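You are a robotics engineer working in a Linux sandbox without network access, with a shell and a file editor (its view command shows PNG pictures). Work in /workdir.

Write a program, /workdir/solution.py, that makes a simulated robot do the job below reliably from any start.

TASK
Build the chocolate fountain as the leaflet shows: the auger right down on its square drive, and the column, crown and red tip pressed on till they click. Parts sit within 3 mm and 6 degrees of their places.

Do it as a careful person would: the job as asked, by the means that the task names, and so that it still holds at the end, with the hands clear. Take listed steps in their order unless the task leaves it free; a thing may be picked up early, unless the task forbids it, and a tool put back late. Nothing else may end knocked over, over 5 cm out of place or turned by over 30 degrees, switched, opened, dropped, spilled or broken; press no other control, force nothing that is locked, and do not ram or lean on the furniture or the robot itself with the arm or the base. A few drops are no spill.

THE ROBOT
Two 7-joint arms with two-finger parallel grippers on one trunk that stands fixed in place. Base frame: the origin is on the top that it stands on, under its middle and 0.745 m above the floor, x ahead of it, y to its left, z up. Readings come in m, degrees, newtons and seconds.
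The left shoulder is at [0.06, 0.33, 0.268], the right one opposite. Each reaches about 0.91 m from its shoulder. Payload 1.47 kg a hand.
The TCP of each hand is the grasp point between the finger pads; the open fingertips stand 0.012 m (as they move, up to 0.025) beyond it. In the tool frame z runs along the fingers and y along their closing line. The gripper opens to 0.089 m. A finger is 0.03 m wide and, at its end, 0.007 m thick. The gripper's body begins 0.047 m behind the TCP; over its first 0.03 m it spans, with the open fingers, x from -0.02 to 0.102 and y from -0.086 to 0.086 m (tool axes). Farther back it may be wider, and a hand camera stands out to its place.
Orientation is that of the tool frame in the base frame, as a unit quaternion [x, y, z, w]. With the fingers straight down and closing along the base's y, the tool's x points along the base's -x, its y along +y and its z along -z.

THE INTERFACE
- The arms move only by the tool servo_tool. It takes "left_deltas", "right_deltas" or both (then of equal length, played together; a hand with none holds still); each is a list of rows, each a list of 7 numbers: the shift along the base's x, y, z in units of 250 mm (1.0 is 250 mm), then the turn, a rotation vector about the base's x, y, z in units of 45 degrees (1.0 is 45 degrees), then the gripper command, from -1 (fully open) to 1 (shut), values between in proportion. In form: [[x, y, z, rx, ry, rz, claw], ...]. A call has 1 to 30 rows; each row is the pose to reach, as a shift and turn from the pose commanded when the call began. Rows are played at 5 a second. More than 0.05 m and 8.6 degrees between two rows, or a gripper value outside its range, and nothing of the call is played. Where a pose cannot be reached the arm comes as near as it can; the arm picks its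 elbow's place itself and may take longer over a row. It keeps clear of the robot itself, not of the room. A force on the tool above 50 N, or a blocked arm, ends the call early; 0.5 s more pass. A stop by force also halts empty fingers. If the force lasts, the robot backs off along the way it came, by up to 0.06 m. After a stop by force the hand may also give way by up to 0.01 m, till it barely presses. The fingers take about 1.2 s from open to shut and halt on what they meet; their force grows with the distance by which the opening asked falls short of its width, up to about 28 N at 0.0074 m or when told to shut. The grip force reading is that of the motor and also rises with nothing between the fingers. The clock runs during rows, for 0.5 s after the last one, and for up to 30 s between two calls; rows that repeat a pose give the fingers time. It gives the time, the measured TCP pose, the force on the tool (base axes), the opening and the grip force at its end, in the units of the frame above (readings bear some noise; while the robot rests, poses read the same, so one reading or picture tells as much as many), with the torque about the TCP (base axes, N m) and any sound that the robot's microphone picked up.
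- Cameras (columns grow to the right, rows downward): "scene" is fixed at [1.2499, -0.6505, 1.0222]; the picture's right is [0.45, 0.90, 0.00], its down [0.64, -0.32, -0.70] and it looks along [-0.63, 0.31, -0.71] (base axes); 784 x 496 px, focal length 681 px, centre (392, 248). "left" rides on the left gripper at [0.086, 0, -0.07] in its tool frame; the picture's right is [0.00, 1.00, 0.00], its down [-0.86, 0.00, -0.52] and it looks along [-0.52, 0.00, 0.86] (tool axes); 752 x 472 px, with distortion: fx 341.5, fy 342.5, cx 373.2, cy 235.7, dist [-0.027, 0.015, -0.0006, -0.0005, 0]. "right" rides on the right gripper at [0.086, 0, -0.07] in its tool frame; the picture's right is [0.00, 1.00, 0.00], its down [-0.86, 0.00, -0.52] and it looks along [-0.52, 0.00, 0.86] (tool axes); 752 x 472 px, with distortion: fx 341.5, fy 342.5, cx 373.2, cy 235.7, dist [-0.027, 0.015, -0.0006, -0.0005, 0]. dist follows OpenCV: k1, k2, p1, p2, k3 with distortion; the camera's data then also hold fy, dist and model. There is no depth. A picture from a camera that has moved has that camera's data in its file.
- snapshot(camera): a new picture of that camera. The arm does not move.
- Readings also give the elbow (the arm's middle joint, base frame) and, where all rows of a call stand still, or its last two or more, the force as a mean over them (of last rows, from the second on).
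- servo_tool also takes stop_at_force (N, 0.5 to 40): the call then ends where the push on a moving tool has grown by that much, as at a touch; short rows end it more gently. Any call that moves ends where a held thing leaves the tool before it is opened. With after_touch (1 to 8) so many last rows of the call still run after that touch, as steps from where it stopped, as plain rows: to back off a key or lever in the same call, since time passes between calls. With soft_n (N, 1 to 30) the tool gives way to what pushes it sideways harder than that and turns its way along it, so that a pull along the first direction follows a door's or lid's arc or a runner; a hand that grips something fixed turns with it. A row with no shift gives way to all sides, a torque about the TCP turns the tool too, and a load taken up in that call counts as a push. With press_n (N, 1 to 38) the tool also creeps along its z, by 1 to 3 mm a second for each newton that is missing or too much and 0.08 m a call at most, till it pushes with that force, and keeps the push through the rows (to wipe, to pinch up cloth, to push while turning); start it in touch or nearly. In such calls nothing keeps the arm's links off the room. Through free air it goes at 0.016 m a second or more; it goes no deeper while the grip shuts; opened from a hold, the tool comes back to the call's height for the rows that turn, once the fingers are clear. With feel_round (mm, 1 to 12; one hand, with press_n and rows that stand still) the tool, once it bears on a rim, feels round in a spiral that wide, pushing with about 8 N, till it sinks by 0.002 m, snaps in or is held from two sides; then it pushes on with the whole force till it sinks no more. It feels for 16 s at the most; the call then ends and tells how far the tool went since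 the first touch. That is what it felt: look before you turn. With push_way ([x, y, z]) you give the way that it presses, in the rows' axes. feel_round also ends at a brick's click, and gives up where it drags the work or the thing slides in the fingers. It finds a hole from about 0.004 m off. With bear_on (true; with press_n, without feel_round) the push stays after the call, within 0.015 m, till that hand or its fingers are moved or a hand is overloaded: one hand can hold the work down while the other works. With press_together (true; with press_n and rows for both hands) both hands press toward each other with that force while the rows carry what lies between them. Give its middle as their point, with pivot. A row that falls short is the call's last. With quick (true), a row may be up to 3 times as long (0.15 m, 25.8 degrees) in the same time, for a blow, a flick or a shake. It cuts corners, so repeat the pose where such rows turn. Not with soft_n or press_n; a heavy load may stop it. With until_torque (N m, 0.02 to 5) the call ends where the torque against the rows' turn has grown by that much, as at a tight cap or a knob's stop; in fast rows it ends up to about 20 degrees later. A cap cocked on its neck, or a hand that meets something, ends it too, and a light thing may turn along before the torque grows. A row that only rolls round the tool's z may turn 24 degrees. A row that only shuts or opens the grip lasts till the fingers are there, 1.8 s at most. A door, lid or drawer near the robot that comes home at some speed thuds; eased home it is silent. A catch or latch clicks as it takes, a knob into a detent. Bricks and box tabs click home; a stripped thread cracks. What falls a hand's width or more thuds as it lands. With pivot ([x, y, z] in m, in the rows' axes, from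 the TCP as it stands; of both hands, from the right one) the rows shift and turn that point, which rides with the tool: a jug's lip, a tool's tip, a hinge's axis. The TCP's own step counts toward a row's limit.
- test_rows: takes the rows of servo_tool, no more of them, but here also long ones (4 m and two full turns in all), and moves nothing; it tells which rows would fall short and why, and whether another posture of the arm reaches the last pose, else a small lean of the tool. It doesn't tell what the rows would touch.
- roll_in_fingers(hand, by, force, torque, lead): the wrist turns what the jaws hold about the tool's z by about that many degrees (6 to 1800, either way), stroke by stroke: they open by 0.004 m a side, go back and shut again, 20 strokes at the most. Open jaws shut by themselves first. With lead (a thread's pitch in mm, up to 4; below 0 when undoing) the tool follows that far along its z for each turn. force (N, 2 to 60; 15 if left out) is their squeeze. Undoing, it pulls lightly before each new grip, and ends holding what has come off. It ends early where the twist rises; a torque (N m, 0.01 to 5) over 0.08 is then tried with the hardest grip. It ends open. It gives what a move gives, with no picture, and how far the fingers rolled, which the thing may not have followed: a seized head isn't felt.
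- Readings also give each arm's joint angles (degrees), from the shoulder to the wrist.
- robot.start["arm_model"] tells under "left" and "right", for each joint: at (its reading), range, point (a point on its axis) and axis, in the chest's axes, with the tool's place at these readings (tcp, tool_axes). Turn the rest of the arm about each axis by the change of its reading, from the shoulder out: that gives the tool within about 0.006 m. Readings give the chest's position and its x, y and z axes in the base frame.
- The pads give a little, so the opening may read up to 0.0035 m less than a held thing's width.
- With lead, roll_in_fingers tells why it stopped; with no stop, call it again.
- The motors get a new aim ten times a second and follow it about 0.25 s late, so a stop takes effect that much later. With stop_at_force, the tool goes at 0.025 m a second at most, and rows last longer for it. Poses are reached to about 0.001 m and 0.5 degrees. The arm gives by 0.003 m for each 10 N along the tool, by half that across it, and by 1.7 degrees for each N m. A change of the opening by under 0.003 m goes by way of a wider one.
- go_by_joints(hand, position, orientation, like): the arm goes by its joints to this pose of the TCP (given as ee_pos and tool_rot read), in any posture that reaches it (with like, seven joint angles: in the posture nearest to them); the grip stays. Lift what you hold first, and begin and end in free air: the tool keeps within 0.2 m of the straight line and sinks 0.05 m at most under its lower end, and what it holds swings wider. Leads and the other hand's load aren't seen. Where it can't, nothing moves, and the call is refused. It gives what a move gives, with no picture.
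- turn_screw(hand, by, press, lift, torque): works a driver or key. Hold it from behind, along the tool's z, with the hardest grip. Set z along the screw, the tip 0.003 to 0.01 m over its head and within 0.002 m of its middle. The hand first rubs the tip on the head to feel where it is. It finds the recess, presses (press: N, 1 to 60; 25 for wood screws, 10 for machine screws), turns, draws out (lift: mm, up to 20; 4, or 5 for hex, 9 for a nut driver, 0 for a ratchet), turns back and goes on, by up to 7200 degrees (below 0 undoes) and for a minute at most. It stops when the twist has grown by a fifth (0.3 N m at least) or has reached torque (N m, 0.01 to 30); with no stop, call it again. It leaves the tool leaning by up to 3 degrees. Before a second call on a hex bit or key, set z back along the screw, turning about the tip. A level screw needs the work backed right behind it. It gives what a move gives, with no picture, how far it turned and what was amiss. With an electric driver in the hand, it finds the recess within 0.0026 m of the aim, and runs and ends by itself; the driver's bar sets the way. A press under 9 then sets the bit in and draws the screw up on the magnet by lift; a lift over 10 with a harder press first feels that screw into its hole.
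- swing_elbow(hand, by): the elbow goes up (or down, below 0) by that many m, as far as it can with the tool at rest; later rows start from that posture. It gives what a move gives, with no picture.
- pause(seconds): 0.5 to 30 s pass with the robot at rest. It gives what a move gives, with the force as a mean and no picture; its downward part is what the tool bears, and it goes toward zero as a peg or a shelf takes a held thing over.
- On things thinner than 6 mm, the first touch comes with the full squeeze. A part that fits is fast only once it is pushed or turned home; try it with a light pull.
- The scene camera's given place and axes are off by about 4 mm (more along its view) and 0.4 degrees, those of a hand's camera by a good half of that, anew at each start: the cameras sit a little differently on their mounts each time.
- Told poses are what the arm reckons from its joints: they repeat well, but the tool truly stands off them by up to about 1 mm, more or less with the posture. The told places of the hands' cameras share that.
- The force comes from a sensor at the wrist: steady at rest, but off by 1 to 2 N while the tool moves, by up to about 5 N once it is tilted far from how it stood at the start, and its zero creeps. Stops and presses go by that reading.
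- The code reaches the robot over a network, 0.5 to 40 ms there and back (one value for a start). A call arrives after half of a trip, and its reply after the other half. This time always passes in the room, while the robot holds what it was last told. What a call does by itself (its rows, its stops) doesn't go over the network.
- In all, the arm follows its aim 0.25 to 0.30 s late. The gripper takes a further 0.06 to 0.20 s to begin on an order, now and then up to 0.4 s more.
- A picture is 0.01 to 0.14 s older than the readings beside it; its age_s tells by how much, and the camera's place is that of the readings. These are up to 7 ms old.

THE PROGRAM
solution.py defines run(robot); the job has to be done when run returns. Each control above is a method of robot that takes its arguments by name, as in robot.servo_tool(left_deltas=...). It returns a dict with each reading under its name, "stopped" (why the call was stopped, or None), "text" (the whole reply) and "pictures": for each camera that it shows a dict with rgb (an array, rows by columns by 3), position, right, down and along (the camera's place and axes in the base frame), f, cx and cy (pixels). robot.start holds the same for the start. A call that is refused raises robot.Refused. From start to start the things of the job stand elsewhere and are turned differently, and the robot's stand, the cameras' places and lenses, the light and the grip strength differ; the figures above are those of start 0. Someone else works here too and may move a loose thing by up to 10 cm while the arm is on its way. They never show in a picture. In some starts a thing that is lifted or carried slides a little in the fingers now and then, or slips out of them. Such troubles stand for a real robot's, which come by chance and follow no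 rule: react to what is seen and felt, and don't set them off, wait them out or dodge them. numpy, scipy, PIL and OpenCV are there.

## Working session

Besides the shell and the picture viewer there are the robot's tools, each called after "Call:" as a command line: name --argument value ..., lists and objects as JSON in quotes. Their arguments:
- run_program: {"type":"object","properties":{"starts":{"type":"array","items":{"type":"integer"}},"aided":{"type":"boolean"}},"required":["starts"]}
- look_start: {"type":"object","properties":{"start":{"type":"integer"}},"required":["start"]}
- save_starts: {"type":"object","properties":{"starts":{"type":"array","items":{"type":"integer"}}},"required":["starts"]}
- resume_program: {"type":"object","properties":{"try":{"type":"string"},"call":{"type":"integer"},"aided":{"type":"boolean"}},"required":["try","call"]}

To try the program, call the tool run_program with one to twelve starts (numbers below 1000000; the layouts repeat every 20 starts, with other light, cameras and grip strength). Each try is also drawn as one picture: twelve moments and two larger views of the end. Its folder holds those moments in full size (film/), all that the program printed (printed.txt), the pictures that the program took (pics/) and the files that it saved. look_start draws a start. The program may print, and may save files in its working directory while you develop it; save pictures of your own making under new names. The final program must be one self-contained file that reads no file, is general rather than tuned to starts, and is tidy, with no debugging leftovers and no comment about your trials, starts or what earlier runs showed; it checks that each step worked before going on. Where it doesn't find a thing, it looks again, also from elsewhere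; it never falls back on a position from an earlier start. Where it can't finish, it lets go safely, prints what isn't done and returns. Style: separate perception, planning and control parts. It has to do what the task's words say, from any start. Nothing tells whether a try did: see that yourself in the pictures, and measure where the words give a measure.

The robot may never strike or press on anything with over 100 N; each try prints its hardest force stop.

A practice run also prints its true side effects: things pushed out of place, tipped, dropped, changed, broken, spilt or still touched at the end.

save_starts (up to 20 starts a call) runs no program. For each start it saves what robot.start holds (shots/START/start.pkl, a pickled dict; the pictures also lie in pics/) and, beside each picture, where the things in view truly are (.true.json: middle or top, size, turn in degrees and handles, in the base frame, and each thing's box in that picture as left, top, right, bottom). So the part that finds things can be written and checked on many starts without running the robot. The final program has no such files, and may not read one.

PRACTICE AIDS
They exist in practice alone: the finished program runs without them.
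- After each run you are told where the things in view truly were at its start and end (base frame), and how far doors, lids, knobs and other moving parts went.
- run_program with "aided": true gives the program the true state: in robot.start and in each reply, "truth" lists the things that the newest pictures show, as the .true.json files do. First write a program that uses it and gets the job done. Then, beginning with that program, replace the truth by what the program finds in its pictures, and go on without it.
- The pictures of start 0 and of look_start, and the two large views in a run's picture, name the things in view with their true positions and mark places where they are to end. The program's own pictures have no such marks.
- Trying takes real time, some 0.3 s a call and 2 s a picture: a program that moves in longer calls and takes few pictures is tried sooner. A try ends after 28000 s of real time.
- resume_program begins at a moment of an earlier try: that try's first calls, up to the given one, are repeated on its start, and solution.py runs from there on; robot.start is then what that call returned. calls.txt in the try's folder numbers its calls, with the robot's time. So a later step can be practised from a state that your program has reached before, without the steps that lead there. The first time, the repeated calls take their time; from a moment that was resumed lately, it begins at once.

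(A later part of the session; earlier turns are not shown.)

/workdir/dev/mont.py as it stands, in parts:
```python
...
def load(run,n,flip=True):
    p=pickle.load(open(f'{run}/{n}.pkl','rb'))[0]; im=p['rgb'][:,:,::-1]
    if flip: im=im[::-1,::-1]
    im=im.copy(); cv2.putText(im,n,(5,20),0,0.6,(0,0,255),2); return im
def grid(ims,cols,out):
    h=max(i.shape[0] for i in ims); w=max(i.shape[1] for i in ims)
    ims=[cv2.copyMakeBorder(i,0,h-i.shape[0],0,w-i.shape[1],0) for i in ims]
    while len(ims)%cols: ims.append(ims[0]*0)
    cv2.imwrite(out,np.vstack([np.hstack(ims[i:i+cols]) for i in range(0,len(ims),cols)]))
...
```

Call:
run_program --starts '[20,23,24,25,26,28,29,31,32,37,38,39]' --aided true

```text
start 20: the program ran to its end; ended at 24 s after 19 calls; force stops 0; side effects: none; picture: runs/010_start20/film.png
truly, at the start (base frame, m): white auger middle [0.72, -0.085, 0.099], turned 0.0 degrees; brown spacer middle [0.199, -0.093, 0.019], turned 35.0 degrees; large fountain tier middle [0.38, -0.1, 0.023], turned 0.0 degrees; brown spacer middle [0.172, -0.174, 0.016], turned 14.0 degrees; medium fountain tier middle [0.605, -0.089, 0.023], turned -80.0 degrees; brown spacer middle [0.767, -0.156, 0.019], turned -120.0 degrees; small fountain tier middle [0.181, -0.29, 0.023], turned -130.0 degrees; fountain column middle [0.262, -0.316, 0.091], turned -94.0 degrees; copper crown middle [0.645, -0.305, 0.019], turned 0.0 degrees; red auger tip middle [0.663, -0.248, 0.02], turned 118.0 degrees; chocolate fountain leaflet middle [0.51, 0.128, 0.133], turned 1.0 degrees; chocolate fountain base middle [0.49, -0.255, 0.052], turned 0.0 degrees; blue party board middle [0.49, -0.195, 0.028], turned 0.0 degrees
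truly, at the end (base frame, m): white auger middle [0.72, -0.085, 0.099], turned 0.0 degrees; brown spacer middle [0.199, -0.093, 0.019], turned 35.0 degrees; large fountain tier middle [0.38, -0.1, 0.023], turned 0.0 degrees; brown spacer middle [0.172, -0.174, 0.016], turned 14.0 degrees; medium fountain tier middle [0.605, -0.089, 0.023], turned -80.0 degrees; brown spacer middle [0.767, -0.156, 0.019], turned -120.0 degrees; small fountain tier middle [0.181, -0.29, 0.023], turned -130.0 degrees; fountain column middle [0.262, -0.316, 0.091], turned -94.0 degrees; copper crown middle [0.645, -0.305, 0.019], turned 0.0 degrees; red auger tip middle [0.663, -0.248, 0.02], turned 118.0 degrees; chocolate fountain base middle [0.49, -0.255, 0.052], turned 0.0 degrees; blue party board middle [0.49, -0.195, 0.028], turned 0.0 degrees; chocolate fountain leaflet middle [0.51, 0.128, 0.133], turned 1.0 degrees

start 23: the program ran to its end; ended at 24 s after 19 calls; force stops 0; side effects: none; picture: runs/010_start23/film.png
truly, at the start (base frame, m): white auger middle [0.77, -0.085, 0.099], turned 0.0 degrees; brown spacer middle [0.221, -0.225, 0.016], turned 76.0 degrees; large fountain tier middle [0.43, -0.1, 0.023], turned 0.0 degrees; brown spacer middle [0.33, -0.273, 0.019], turned -80.0 degrees; medium fountain tier middle [0.674, -0.083, 0.023], turned 118.0 degrees; brown spacer middle [0.836, -0.265, 0.019], turned 125.0 degrees; small fountain tier middle [0.302, -0.124, 0.023], turned 174.0 degrees; fountain column middle [0.407, -0.338, 0.091], turned 71.0 degrees; copper crown middle [0.684, -0.254, 0.019], turned -13.0 degrees; red auger tip middle [0.695, -0.177, 0.02], turned -86.0 degrees; chocolate fountain leaflet middle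 [0.576, 0.124, 0.133], turned -2.0 degrees; chocolate fountain base middle [0.54, -0.255, 0.052], turned 0.0 degrees; blue party board middle [0.54, -0.195, 0.028], turned 0.0 degrees
truly, at the end (base frame, m): white auger middle [0.77, -0.085, 0.099], turned 0.0 degrees; brown spacer middle [0.221, -0.225, 0.016], turned 76.0 degrees; large fountain tier middle [0.43, -0.1, 0.023], turned 0.0 degrees; brown spacer middle [0.33, -0.273, 0.019], turned -80.0 degrees; medium fountain tier middle [0.674, -0.083, 0.023], turned 118.0 degrees; brown spacer middle [0.836, -0.265, 0.019], turned 125.0 degrees; small fountain tier middle [0.302, -0.124, 0.023], turned 174.0 degrees; fountain column middle [0.407, -0.338, 0.091], turned 71.0 degrees; copper crown middle [0.684, -0.254, 0.019], turned -13.0 degrees; red auger tip middle [0.695, -0.177, 0.02], turned -86.0 degrees; chocolate fountain base middle [0.54, -0.255, 0.052], turned 0.0 degrees; blue party board middle [0.54, -0.195, 0.028], turned 0.0 degrees

start 24: the program ran to its end; ended at 24 s after 19 calls; force stops 0; side effects: none; picture: runs/010_start24/film.png
truly, at the start (base frame, m): white auger middle [0.72, -0.085, 0.099], turned 0.0 degrees; brown spacer middle [0.157, -0.1, 0.009], turned -157.0 degrees; large fountain tier middle [0.38, -0.1, 0.023], turned 0.0 degrees; brown spacer middle [0.175, -0.196, 0.018], turned 115.0 degrees; medium fountain tier middle [0.644, -0.086, 0.023], turned -1.0 degrees; brown spacer middle [0.768, -0.122, 0.019], turned 169.0 degrees; small fountain tier middle [0.32, -0.216, 0.023], turned 84.0 degrees; fountain column middle [0.216, -0.287, 0.091], turned -62.0 degrees; copper crown middle [0.631, -0.294, 0.019], turned 106.0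 degrees; red auger tip middle [0.684, -0.163, 0.02], turned 33.0 degrees; chocolate fountain leaflet middle [0.47, 0.112, 0.133], turned 1.0 degrees; chocolate fountain base middle [0.49, -0.255, 0.052], turned 0.0 degrees; blue party board middle [0.49, -0.195, 0.028], turned 0.0 degrees
truly, at the end (base frame, m): white auger middle [0.72, -0.085, 0.099], turned 0.0 degrees; brown spacer middle [0.157, -0.1, 0.009], turned -157.0 degrees; large fountain tier middle [0.38, -0.1, 0.023], turned 0.0 degrees; brown spacer middle [0.175, -0.196, 0.018], turned 115.0 degrees; medium fountain tier middle [0.644, -0.086, 0.023], turned -1.0 degrees; brown spacer middle [0.768, -0.122, 0.019], turned 169.0 degrees; small fountain tier middle [0.32, -0.216, 0.023], turned 84.0 degrees; fountain column middle [0.216, -0.287, 0.091], turned -62.0 degrees; copper crown middle [0.631, -0.294, 0.019], turned 106.0 degrees; red auger tip middle [0.684, -0.163, 0.02], turned 33.0 degrees; chocolate fountain base middle [0.49, -0.255, 0.052], turned 0.0 degrees; blue party board middle [0.49, -0.195, 0.028], turned 0.0 degrees; chocolate fountain leaflet middle [0.47, 0.112, 0.133], turned 1.0 degrees

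start 25: the program ran to its end; ended at 24 s after 19 calls; force stops 0; side effects: none; picture: runs/010_start25/film.png
truly, at the start (base frame, m): white auger middle [0.82, -0.085, 0.099], turned 0.0 degrees; brown spacer middle [0.587, -0.047, 0.019], turned 122.0 degrees; large fountain tier middle [0.48, -0.1, 0.023], turned 0.0 degrees; brown spacer middle [0.361, -0.37, 0.014], turned 88.0 degrees; medium fountain tier middle [0.68, -0.095, 0.023], turned 0.0 degrees; brown spacer middle [0.885, -0.137, 0.019], turned -64.0 degrees; small fountain tier middle [0.303, -0.139, 0.023], turned 68.0 degrees; fountain column middle [0.346, -0.261, 0.091], turned -73.0 degrees; copper crown middle [0.737, -0.37, 0.014], turned -121.0 degrees; red auger tip middle [0.769, -0.241, 0.02], turned -129.0 degrees; chocolate fountain leaflet middle [0.607, 0.103, 0.133], turned 0.0 degrees; chocolate fountain base middle [0.59, -0.255, 0.052], turned 0.0 degrees; blue party board middle [0.59, -0.195, 0.028], turned 0.0 degrees
truly, at the end (base frame, m): white auger middle [0.82, -0.085, 0.099], turned 0.0 degrees; brown spacer middle [0.587, -0.047, 0.019], turned 122.0 degrees; large fountain tier middle [0.48, -0.1, 0.023], turned 0.0 degrees; brown spacer middle [0.361, -0.37, 0.014], turned 88.0 degrees; medium fountain tier middle [0.68, -0.095, 0.023], turned 0.0 degrees; brown spacer middle [0.885, -0.137, 0.019], turned -64.0 degrees; small fountain tier middle [0.303, -0.139, 0.023], turned 68.0 degrees; fountain column middle [0.346, -0.261, 0.091], turned -73.0 degrees; copper crown middle [0.737, -0.37, 0.014], turned -121.0 degrees; red auger tip middle [0.769, -0.241, 0.02], turned -129.0 degrees; chocolate fountain base middle [0.59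, -0.255, 0.052], turned 0.0 degrees; blue party board middle [0.59, -0.195, 0.028], turned 0.0 degrees

start 26: the program ran to its end; ended at 25 s after 19 calls; force stops 0; side effects: none; picture: runs/010_start26/film.png
truly, at the start (base frame, m): white auger middle [0.72, -0.085, 0.099], turned 0.0 degrees; brown spacer middle [0.205, -0.003, 0.009], turned 105.0 degrees; large fountain tier middle [0.38, -0.1, 0.023], turned 0.0 degrees; brown spacer middle [0.169, -0.274, 0.016], turned 19.0 degrees; medium fountain tier middle [0.815, -0.107, 0.02], turned -155.0 degrees; brown spacer middle [0.762, -0.23, 0.019], turned -116.0 degrees; small fountain tier middle [0.211, -0.111, 0.023], turned 147.0 degrees; fountain column middle [0.307, -0.259, 0.091], turned -176.0 degrees; copper crown middle [0.688, -0.327, 0.019], turned 57.0 degrees; red auger tip middle [0.609, -0.154, 0.02], turned 119.0 degrees; chocolate fountain leaflet middle [0.531, 0.116, 0.133], turned 1.0 degrees; chocolate fountain base middle [0.49, -0.255, 0.052], turned 0.0 degrees; blue party board middle [0.49, -0.195, 0.028], turned 0.0 degrees
truly, at the end (base frame, m): white auger middle [0.72, -0.085, 0.099], turned 0.0 degrees; brown spacer middle [0.205, -0.003, 0.009], turned 105.0 degrees; large fountain tier middle [0.38, -0.1, 0.023], turned 0.0 degrees; brown spacer middle [0.169, -0.274, 0.016], turned 19.0 degrees; medium fountain tier middle [0.815, -0.107, 0.02], turned -155.0 degrees; brown spacer middle [0.762, -0.23, 0.019], turned -116.0 degrees; small fountain tier middle [0.211, -0.111, 0.023], turned 147.0 degrees; fountain column middle [0.307, -0.259, 0.091], turned -176.0 degrees; copper crown middle [0.688, -0.327, 0.019], turned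 57.0 degrees; red auger tip middle [0.609, -0.154, 0.02], turned 119.0 degrees; chocolate fountain base middle [0.49, -0.255, 0.052], turned 0.0 degrees; blue party board middle [0.49, -0.195, 0.028], turned 0.0 degrees

start 28: the program ran to its end; ended at 26 s after 20 calls; force stops 0; side effects: none; picture: runs/010_start28/film.png
truly, at the start (base frame, m): white auger middle [0.72, -0.085, 0.099], turned 0.0 degrees; brown spacer middle [0.22, -0.234, 0.019], turned 33.0 degrees; large fountain tier middle [0.38, -0.1, 0.023], turned 0.0 degrees; brown spacer middle [0.324, -0.37, 0.014], turned -34.0 degrees; medium fountain tier middle [0.587, -0.065, 0.023], turned 175.0 degrees; brown spacer middle [0.766, -0.153, 0.019], turned -49.0 degrees; small fountain tier middle [0.18, -0.024, 0.019], turned -23.0 degrees; fountain column middle [0.205, -0.31, 0.091], turned 165.0 degrees; copper crown middle [0.648, -0.346, 0.019], turned 121.0 degrees; red auger tip middle [0.671, -0.145, 0.02], turned -119.0 degrees; chocolate fountain base middle [0.49, -0.255, 0.052], turned 0.0 degrees; blue party board middle [0.49, -0.195, 0.028], turned 0.0 degrees; chocolate fountain leaflet middle [0.576, 0.107, 0.133], turned 2.0 degrees
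truly, at the end (base frame, m): white auger middle [0.72, -0.085, 0.099], turned 0.0 degrees; brown spacer middle [0.22, -0.234, 0.019], turned 33.0 degrees; large fountain tier middle [0.38, -0.1, 0.023], turned 0.0 degrees; brown spacer middle [0.324, -0.37, 0.014], turned -34.0 degrees; medium fountain tier middle [0.587, -0.065, 0.023], turned 175.0 degrees; brown spacer middle [0.766, -0.153, 0.019], turned -49.0 degrees; small fountain tier middle [0.18, -0.024, 0.019], turned -23.0 degrees; fountain column middle [0.205, -0.31, 0.091], turned 165.0 degrees; copper crown middle [0.648, -0.346, 0.019], turned 121.0 degrees; red auger tip middle [0.671, -0.145, 0.02], turned -119.0 degrees; chocolate fountain base middle [0.49, -0.255, 0.052], turned 0.0 degrees; blue party board middle [0.49, -0.195, 0.028], turned 0.0 degrees

start 29: the program ran to its end; ended at 25 s after 19 calls; force stops 0; side effects: none; picture: runs/010_start29/film.png
truly, at the start (base frame, m): white auger middle [0.82, -0.085, 0.099], turned 0.0 degrees; brown spacer middle [0.294, -0.165, 0.019], turned -81.0 degrees; large fountain tier middle [0.48, -0.1, 0.023], turned 0.0 degrees; brown spacer middle [0.452, -0.318, 0.019], turned -65.0 degrees; medium fountain tier middle [0.68, -0.095, 0.023], turned 0.0 degrees; brown spacer middle [0.862, -0.21, 0.019], turned 28.0 degrees; small fountain tier middle [0.313, -0.025, 0.02], turned -111.0 degrees; fountain column middle [0.388, -0.332, 0.091], turned -40.0 degrees; copper crown middle [0.774, -0.278, 0.019], turned -18.0 degrees; red auger tip middle [0.706, -0.209, 0.02], turned -75.0 degrees; chocolate fountain base middle [0.59, -0.255, 0.052], turned 0.0 degrees; blue party board middle [0.59, -0.195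, 0.028], turned 0.0 degrees
truly, at the end (base frame, m): white auger middle [0.82, -0.085, 0.099], turned 0.0 degrees; brown spacer middle [0.294, -0.165, 0.019], turned -81.0 degrees; large fountain tier middle [0.48, -0.1, 0.023], turned 0.0 degrees; brown spacer middle [0.452, -0.318, 0.019], turned -65.0 degrees; medium fountain tier middle [0.68, -0.095, 0.023], turned 0.0 degrees; brown spacer middle [0.862, -0.21, 0.019], turned 28.0 degrees; small fountain tier middle [0.313, -0.025, 0.02], turned -111.0 degrees; fountain column middle [0.388, -0.332, 0.091], turned -40.0 degrees; copper crown middle [0.774, -0.278, 0.019], turned -18.0 degrees; red auger tip middle [0.706, -0.209, 0.02], turned -75.0 degrees; chocolate fountain base middle [0.59, -0.255, 0.052], turned 0.0 degrees; blue party board middle [0.59, -0.195, 0.028], turned 0.0 degrees

start 31: the program ran to its end; ended at 24 s after 19 calls; force stops 0; side effects: none; picture: runs/010_start31/film.png
truly, at the start (base frame, m): white auger middle [0.72, -0.085, 0.099], turned 0.0 degrees; brown spacer middle [0.289, -0.369, 0.014], turned -4.0 degrees; large fountain tier middle [0.296, -0.119, 0.023], turned 85.0 degrees; brown spacer middle [0.486, -0.056, 0.019], turned 122.0 degrees; medium fountain tier middle [0.58, -0.095, 0.023], turned 0.0 degrees; brown spacer middle [0.684, -0.205, 0.019], turned 122.0 degrees; small fountain tier middle [0.163, -0.137, 0.02], turned -43.0 degrees; fountain column middle [0.33, -0.302, 0.091], turned -151.0 degrees; copper crown middle [0.676, -0.358, 0.016], turned 137.0 degrees; red auger tip middle [0.628, -0.168, 0.02], turned -20.0 degrees; chocolate fountain leaflet middle [0.59, 0.134, 0.133], turned -13.0 degrees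; chocolate fountain base middle [0.49, -0.255, 0.052], turned 0.0 degrees; blue party board middle [0.49, -0.195, 0.028], turned 0.0 degrees
truly, at the end (base frame, m): white auger middle [0.72, -0.085, 0.099], turned 0.0 degrees; brown spacer middle [0.289, -0.369, 0.014], turned -4.0 degrees; large fountain tier middle [0.296, -0.119, 0.023], turned 85.0 degrees; brown spacer middle [0.486, -0.056, 0.019], turned 122.0 degrees; medium fountain tier middle [0.58, -0.095, 0.023], turned 0.0 degrees; brown spacer middle [0.684, -0.205, 0.019], turned 122.0 degrees; small fountain tier middle [0.163, -0.137, 0.02], turned -43.0 degrees; fountain column middle [0.33, -0.302, 0.091], turned -151.0 degrees; copper crown middle [0.676, -0.358, 0.016], turned 137.0 degrees; red auger tip middle [0.628, -0.168, 0.02], turned -20.0 degrees; chocolate fountain base middle [0.49, -0.255, 0.052], turned 0.0 degrees; blue party board middle [0.49, -0.195, 0.028], turned 0.0 degrees

start 32: the program ran to its end; ended at 26 s after 20 calls; force stops 0; side effects: none; picture: runs/010_start32/film.png
truly, at the start (base frame, m): white auger middle [0.72, -0.085, 0.099], turned 0.0 degrees; brown spacer middle [0.168, -0.126, 0.015], turned -175.0 degrees; large fountain tier middle [0.306, -0.203, 0.023], turned 173.0 degrees; brown spacer middle [0.206, -0.359, 0.016], turned 126.0 degrees; medium fountain tier middle [0.561, -0.09, 0.023], turned 16.0 degrees; brown spacer middle [0.792, -0.029, 0.015], turned -119.0 degrees; small fountain tier middle [0.283, -0.063, 0.023], turned -72.0 degrees; fountain column middle [0.436, -0.381, 0.081], turned -132.0 degrees; copper crown middle [0.653, -0.259, 0.019], turned 125.0 degrees; red auger tip middle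 [0.699, -0.153, 0.02], turned 7.0 degrees; chocolate fountain leaflet middle [0.487, 0.105, 0.133], turned -1.0 degrees; chocolate fountain base middle [0.49, -0.255, 0.052], turned 0.0 degrees; blue party board middle [0.49, -0.195, 0.028], turned 0.0 degrees
truly, at the end (base frame, m): white auger middle [0.72, -0.085, 0.099], turned 0.0 degrees; brown spacer middle [0.168, -0.126, 0.015], turned -175.0 degrees; large fountain tier middle [0.306, -0.203, 0.023], turned 173.0 degrees; brown spacer middle [0.206, -0.359, 0.016], turned 126.0 degrees; medium fountain tier middle [0.561, -0.09, 0.023], turned 16.0 degrees; brown spacer middle [0.792, -0.029, 0.015], turned -119.0 degrees; small fountain tier middle [0.283, -0.063, 0.023], turned -72.0 degrees; fountain column middle [0.436, -0.381, 0.081], turned -132.0 degrees; copper crown middle [0.653, -0.259, 0.019], turned 125.0 degrees; red auger tip middle [0.699, -0.153, 0.02], turned 7.0 degrees; chocolate fountain base middle [0.49, -0.255, 0.052], turned 0.0 degrees; blue party board middle [0.49, -0.195, 0.028], turned 0.0 degrees; chocolate fountain leaflet middle [0.487, 0.105, 0.133], turned -1.0 degrees

start 37: the program ran to its end; ended at 24 s after 19 calls; force stops 0; side effects: none; picture: runs/010_start37/film.png
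truly, at the start (base frame, m): white auger middle [0.82, -0.085, 0.099], turned 0.0 degrees; brown spacer middle [0.268, -0.274, 0.015], turned 89.0 degrees; large fountain tier middle [0.48, -0.1, 0.023], turned 0.0 degrees; brown spacer middle [0.29, -0.152, 0.019], turned -126.0 degrees; medium fountain tier middle [0.712, -0.101, 0.023], turned -90.0 degrees; brown spacer middle [0.845, 0.001, 0.009], turned -91.0 degrees; small fountain tier middle [0.306, -0.01, 0.018], turned 25.0 degrees; fountain column middle [0.43, -0.281, 0.091], turned -144.0 degrees; copper crown middle [0.774, -0.275, 0.019], turned -45.0 degrees; red auger tip middle [0.724, -0.19, 0.02], turned -114.0 degrees; chocolate fountain leaflet middle [0.583, 0.09, 0.133], turned 0.0 degrees; chocolate fountain base middle [0.59, -0.255, 0.052], turned 0.0 degrees; blue party board middle [0.59, -0.195, 0.028], turned 0.0 degrees
truly, at the end (base frame, m): white auger middle [0.82, -0.085, 0.099], turned 0.0 degrees; brown spacer middle [0.268, -0.274, 0.015], turned 89.0 degrees; large fountain tier middle [0.48, -0.1, 0.023], turned 0.0 degrees; brown spacer middle [0.29, -0.152, 0.019], turned -126.0 degrees; medium fountain tier middle [0.712, -0.101, 0.023], turned -90.0 degrees; brown spacer middle [0.845, 0.001, 0.009], turned -91.0 degrees; small fountain tier middle [0.306, -0.01, 0.018], turned 25.0 degrees; fountain column middle [0.43, -0.281, 0.091], turned -144.0 degrees; copper crown middle [0.774, -0.275, 0.019], turned -45.0 degrees; red auger tip middle [0.724, -0.19, 0.02], turned -114.0 degrees; chocolate fountain base middle [0.59, -0.255, 0.052], turned 0.0 degrees; blue party board middle [0.59, -0.195, 0.028], turned 0.0 degrees

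start 38: the program ran to its end; ended at 26 s after 20 calls; force stops 0; side effects: none; picture: runs/010_start38/film.png
truly, at the start (base frame, m): white auger middle [0.77, -0.085, 0.099], turned 0.0 degrees; brown spacer middle [0.357, -0.26, 0.019], turned -6.0 degrees; large fountain tier middle [0.43, -0.1, 0.023], turned 0.0 degrees; brown spacer middle [0.272, -0.052, 0.019], turned 27.0 degrees; medium fountain tier middle [0.63, -0.095, 0.023], turned 0.0 degrees; brown spacer middle [0.781, -0.169, 0.019], turned -108.0 degrees; small fountain tier middle [0.291, -0.15, 0.023], turned 99.0 degrees; fountain column middle [0.245, -0.319, 0.091], turned -18.0 degrees; copper crown middle [0.695, -0.305, 0.019], turned 0.0 degrees; red auger tip middle [0.692, -0.218, 0.02], turned -6.0 degrees; chocolate fountain base middle [0.54, -0.255, 0.052], turned 0.0 degrees; chocolate fountain leaflet middle [0.639, 0.117, 0.133], turned 6.0 degrees; blue party board middle [0.54, -0.195, 0.028], turned 0.0 degrees
truly, at the end (base frame, m): white auger middle [0.77, -0.085, 0.099], turned 0.0 degrees; brown spacer middle [0.357, -0.26, 0.019], turned -6.0 degrees; large fountain tier middle [0.43, -0.1, 0.023], turned 0.0 degrees; brown spacer middle [0.272, -0.052, 0.019], turned 27.0 degrees; medium fountain tier middle [0.63, -0.095, 0.023], turned 0.0 degrees; brown spacer middle [0.781, -0.169, 0.019], turned -108.0 degrees; small fountain tier middle [0.291, -0.15, 0.023], turned 99.0 degrees; fountain column middle [0.245, -0.319, 0.091], turned -18.0 degrees; copper crown middle [0.695, -0.305, 0.019], turned 0.0 degrees; red auger tip middle [0.692, -0.218, 0.02], turned -6.0 degrees; chocolate fountain base middle [0.54, -0.255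, 0.052], turned 0.0 degrees; blue party board middle [0.54, -0.195, 0.028], turned 0.0 degrees

start 39: the program ran to its end; ended at 24 s after 19 calls; force stops 0; side effects: none; picture: runs/010_start39/film.png
truly, at the start (base frame, m): white auger middle [0.82, -0.085, 0.099], turned 0.0 degrees; brown spacer middle [0.335, -0.157, 0.019], turned 88.0 degrees; large fountain tier middle [0.48, -0.1, 0.023], turned 0.0 degrees; brown spacer middle [0.308, -0.285, 0.019], turned 25.0 degrees; medium fountain tier middle [0.718, -0.081, 0.023], turned -82.0 degrees; brown spacer middle [0.756, -0.219, 0.019], turned -85.0 degrees; small fountain tier middle [0.253, -0.048, 0.018], turned -52.0 degrees; fountain column middle [0.415, -0.278, 0.091], turned -135.0 degrees; copper crown middle [0.764, -0.361, 0.016], turned -18.0 degrees; red auger tip middle [0.71, -0.174, 0.02], turned 20.0 degrees; chocolate fountain base middle [0.59, -0.255, 0.052], turned 0.0 degrees; chocolate fountain leaflet middle [0.617, 0.146, 0.133], turned 11.0 degrees; blue party board middle [0.59, -0.195, 0.028], turned 0.0 degrees
truly, at the end (base frame, m): white auger middle [0.82, -0.085, 0.099], turned 0.0 degrees; brown spacer middle [0.335, -0.157, 0.019], turned 88.0 degrees; large fountain tier middle [0.48, -0.1, 0.023], turned 0.0 degrees; brown spacer middle [0.308, -0.285, 0.019], turned 25.0 degrees; medium fountain tier middle [0.718, -0.081, 0.023], turned -82.0 degrees; brown spacer middle [0.756, -0.219, 0.019], turned -85.0 degrees; small fountain tier middle [0.253, -0.048, 0.018], turned -52.0 degrees; fountain column middle [0.415, -0.278, 0.091], turned -135.0 degrees; copper crown middle [0.764, -0.361, 0.016], turned -18.0 degrees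; red auger tip middle [0.71, -0.174, 0.02], turned 20.0 degrees; chocolate fountain base middle [0.59, -0.255, 0.052], turned 0.0 degrees; blue party board middle [0.59, -0.195, 0.028], turned 0.0 degrees
```

```bash
cd /workdir; grep -h wall runs/010_*/log.txt | awk '{printf "%d ", $2%10000}'; echo; cat runs/010_start20/log.txt runs/010_start23/log.txt | cut -c1-330
```

```text
7677 7708 7711 7708 7746 7749 7636 7671 7674 7676 7707 7710 7635 7672 7676 7709 7748 7752 7709 7746 7750 7639 7674 7677 7674 7709 7712 7674 7708 7711 7637 7674 7677 7708 7743 7745 
wall 1798027677.0576742
[22.9, -45.2, -2.1, 121.8, -1.5, 103.4, -138.6] [-0.0973, 0.398, 0.5119]
7.8 [-38.7, 11.3, 67.5, 99.9, -17.3, 66.0, 33.1] [0.1501, -0.3399, 0.5511]
swing 8.6 [-38.7, 11.2, 67.5, 100.0, -17.3, 65.9, 33.1] [0.1498, -0.3401, 0.5518] [ 0.4  0.1 -0.1] 
8.6 11 [-38.7, 11.2, 67.5, 100.0, -17.3, 65.9, 33.1] [ 0.4  0.1 -0.1]
11.4 [-19.1, 37.6, 42.8, 58.9, -24.4, 91.5, 91.3] [0.269, -0.365, 0.4772]
swing 12.4 [-14.7, 35.4, 33.9, 59.2, -18.8, 90.3, 88.7] [0.266, -0.3538, 0.4819] [-0.4  0.2  0. ] time_s: 12.4
left_ee_pos: [0.2696, 0.2594, 0.4195]
left_tool_rot: [-0.176, 0.984, 0.001, 0.0]
left_force: [0.1, -0.1, 0.0]
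left_torque: [0.01, 0.01, 0.0]
left_grip_width: 0.0889
left_gripper_force: 0.
12.4 15 [-14.7, 35.4, 33.9, 59.2, -18.8, 90.3, 88.7] [-0.4  0.2  0. ]
14.2 [-43.1, -6.7, 30.9, 113.2, 25.6, 78.6, 71.1] [0.0858, -0.3181, 0.564]
swing 15.0 [-43.1, -6.6, 30.9, 113.2, 25.6, 78.7, 71.1] [0.0868, -0.3181, 0.5642] [ 0.1  0.2 -0.1] 
15.0 21 [-43.1, -6.6, 30.9, 113.2, 25.6, 78.7, 71.1] [ 0.1  0.2 -0.1]
16.8 [-36.3, -58.2, 26.7, 137.4, 22.7, 97.1, 91.5] [-0.107, -0.1779, 0.4619]
swing 18.1 [-4.3, -49.4, 10.1, 138.6, 7.8, 90.4, 112.3] [-0.1279, -0.3071, 0.4983] [-0.3  0.5  0.3] 
18.1 25 [-4.3, -49.4, 10.1, 138.6, 7.8, 90.4, 112.3] [-0.3  0.5  0.3]
20.1 [-3.4, -6.2, 54.2, 110.1, -16.0, 92.0, 132.0] [0.061, -0.2871, 0.5631]
swing 20.9 [-3.4, -6.2, 54.2, 110.1, -16.0, 92.0, 132.1] [0.0619, -0.2869, 0.5631] [0.1 0.2 0.2] 
20.9 31 [-3.4, -6.2, 54.2, 110.1, -16.0, 92.0, 132.1] [0.1 0.2 0.2]
wall 1798027708.8180635
22.9 [-12.9, -16.5, 20.5, 111.0, 5.7, 84.5, 96.3]
gbj 24.0 [7.7, -15.2, 3.4, 111.0, 0.8, 84.2, 100.8] [0.1 0.2 0.4] time_s: 24.0
left_ee_pos: [0.2703, 0.2603, 0.4198]
left_tool_rot: [-0.176, 0.984, 0.0, 0.0]
left_force: [-0.1, 0.1, 0.2]
left_torque: [0.0, -0.03, -0.01]
left_grip_width: 0.0889
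left_gripper_force: 0.1
left_joint angles: [23.0, -45.0, -2.2, 121.6, -1.7, 103.4, -138.7]
left_elbow: [-0.096, 0.398, 0.5
wall 1798027711.6376493
wall 1798027708.8843377
[-2.0, -46.5, 9.8, 121.7, 7.4, 104.0, -160.6] [-0.1169, 0.3149, 0.5071]
7.9 [-32.7, 8.7, 60.0, 100.3, -14.3, 65.2, 31.1] [0.1441, -0.3301, 0.554]
swing 8.7 [-32.7, 8.7, 60.0, 100.3, -14.2, 65.1, 31.2] [0.1441, -0.3301, 0.554] [-0.1  0.  -0. ] 
8.7 12 [-32.7, 8.7, 60.0, 100.3, -14.2, 65.1, 31.2] [-0.1  0.  -0. ]
11.5 [-16.1, 35.5, 36.3, 59.8, -20.2, 90.1, 89.6] [0.2651, -0.357, 0.482]
swing 12.7 [-15.2, 35.3, 34.8, 59.6, -19.3, 90.1, 89.1] [0.265, -0.3549, 0.4821] [-0.6 -0.2 -0.1] time_s: 12.7
left_ee_pos: [0.2697, 0.2597, 0.4196]
left_tool_rot: [-0.111, 0.994, 0.0, 0.002]
left_force: [-0.1, -0.1, -0.1]
left_torque: [0.02, 0.0, -0.01]
left_grip_width: 0.0887
left_gripper_force:
12.7 19 [-15.2, 35.3, 34.8, 59.6, -19.3, 90.1, 89.1] [-0.6 -0.2 -0.1]
14.4 [-44.2, -7.0, 32.0, 113.5, 25.7, 78.4, 70.9] [0.085, -0.3161, 0.564]
swing 15.2 [-44.2, -6.9, 32.0, 113.3, 25.6, 78.5, 71.0] [0.086, -0.3159, 0.564] [ 0.4 -0.4  0.1] 
15.2 26 [-44.2, -6.9, 32.0, 113.3, 25.6, 78.5, 71.0] [ 0.4 -0.4  0.1]
17.0 [-40.2, -59.6, 28.1, 137.1, 24.4, 98.4, 88.9] [-0.0989, -0.163, 0.4559]
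swing 18.5 [6.9, -48.4, 3.5, 138.8, 2.5, 89.6, 119.3] [-0.1229, -0.349, 0.5019] [ 0.4 -0.  -0.2] 
18.5 31 [6.9, -48.4, 3.5, 138.8, 2.5, 89.6, 119.3] [ 0.4 -0.  -0.2]
20.5 [13.0, -4.6, 39.2, 110.0, -17.8, 92.7, 133.7] [0.0689, -0.2939, 0.5631]
swing 21.4 [13.0, -4.5, 39.2, 109.9, -17.8, 92.7, 133.8] [0.0699, -0.2941, 0.563] [-0.3  0.5  0.3] 
21.4 37 [13.0, -4.5, 39.2, 109.9, -17.8, 92.7, 133.8] [-0.3  0.5  0.3]
wall 1798027746.569092
23.1 [-0.1, -15.4, 9.9, 111.0, 2.5, 84.3, 99.0]
gbj 24.0 [8.0, -15.2, 3.1, 111.0, 0.6, 84.2, 100.7] [-0.1 -0.2  0.1] time_s: 24.0
left_ee_pos: [0.2697, 0.2597, 0.4196]
left_tool_rot: [-0.111, 0.994, 0.0, 0.002]
left_force: [0.1, 0.4, 0.0]
left_torque: [-0.06, 0.01, 0.0]
left_grip_width: 0.0887
left_gripper_force: 0.1
left_joint angles: [-1.9, -46.4, 9.8, 121.6, 7.3, 104.1, -160.6]
left_elbow: [-0.116, 0.315, 0.507
wall 1798027749.3598208
```

```bash
cd /workdir; mkdir -p data; for d in runs/009_* runs/010_*; do cp $d/survey.pkl data/survey_${d##*start}.pkl; done; ls data | tr '\n' ' '; cat > tmp/v.py <<'E'
import pickle,cv2,numpy as np,sys
sys.path.insert(0,'dev'); from mont import grid
d=pickle.load(open(f'data/survey_{sys.argv[1]}.pkl','rb'))
grid([v[0]['rgb'][::-1,::-1,::-1].copy() for v in d['views']]+[d['scene'][0]['rgb'][:472,:752,::-1].copy()],2,'tmp/m.png')
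print([v[0]['age_s'] for v in d['views']])
E
python3 tmp/v.py 32
```

```text
survey_1.pkl survey_10.pkl survey_14.pkl survey_2.pkl survey_20.pkl survey_23.pkl survey_24.pkl survey_25.pkl survey_26.pkl survey_28.pkl survey_29.pkl survey_31.pkl survey_32.pkl survey_37.pkl survey_38.pkl survey_39.pkl [0.099, 0.085, 0.079, 0.071, 0.073]
```

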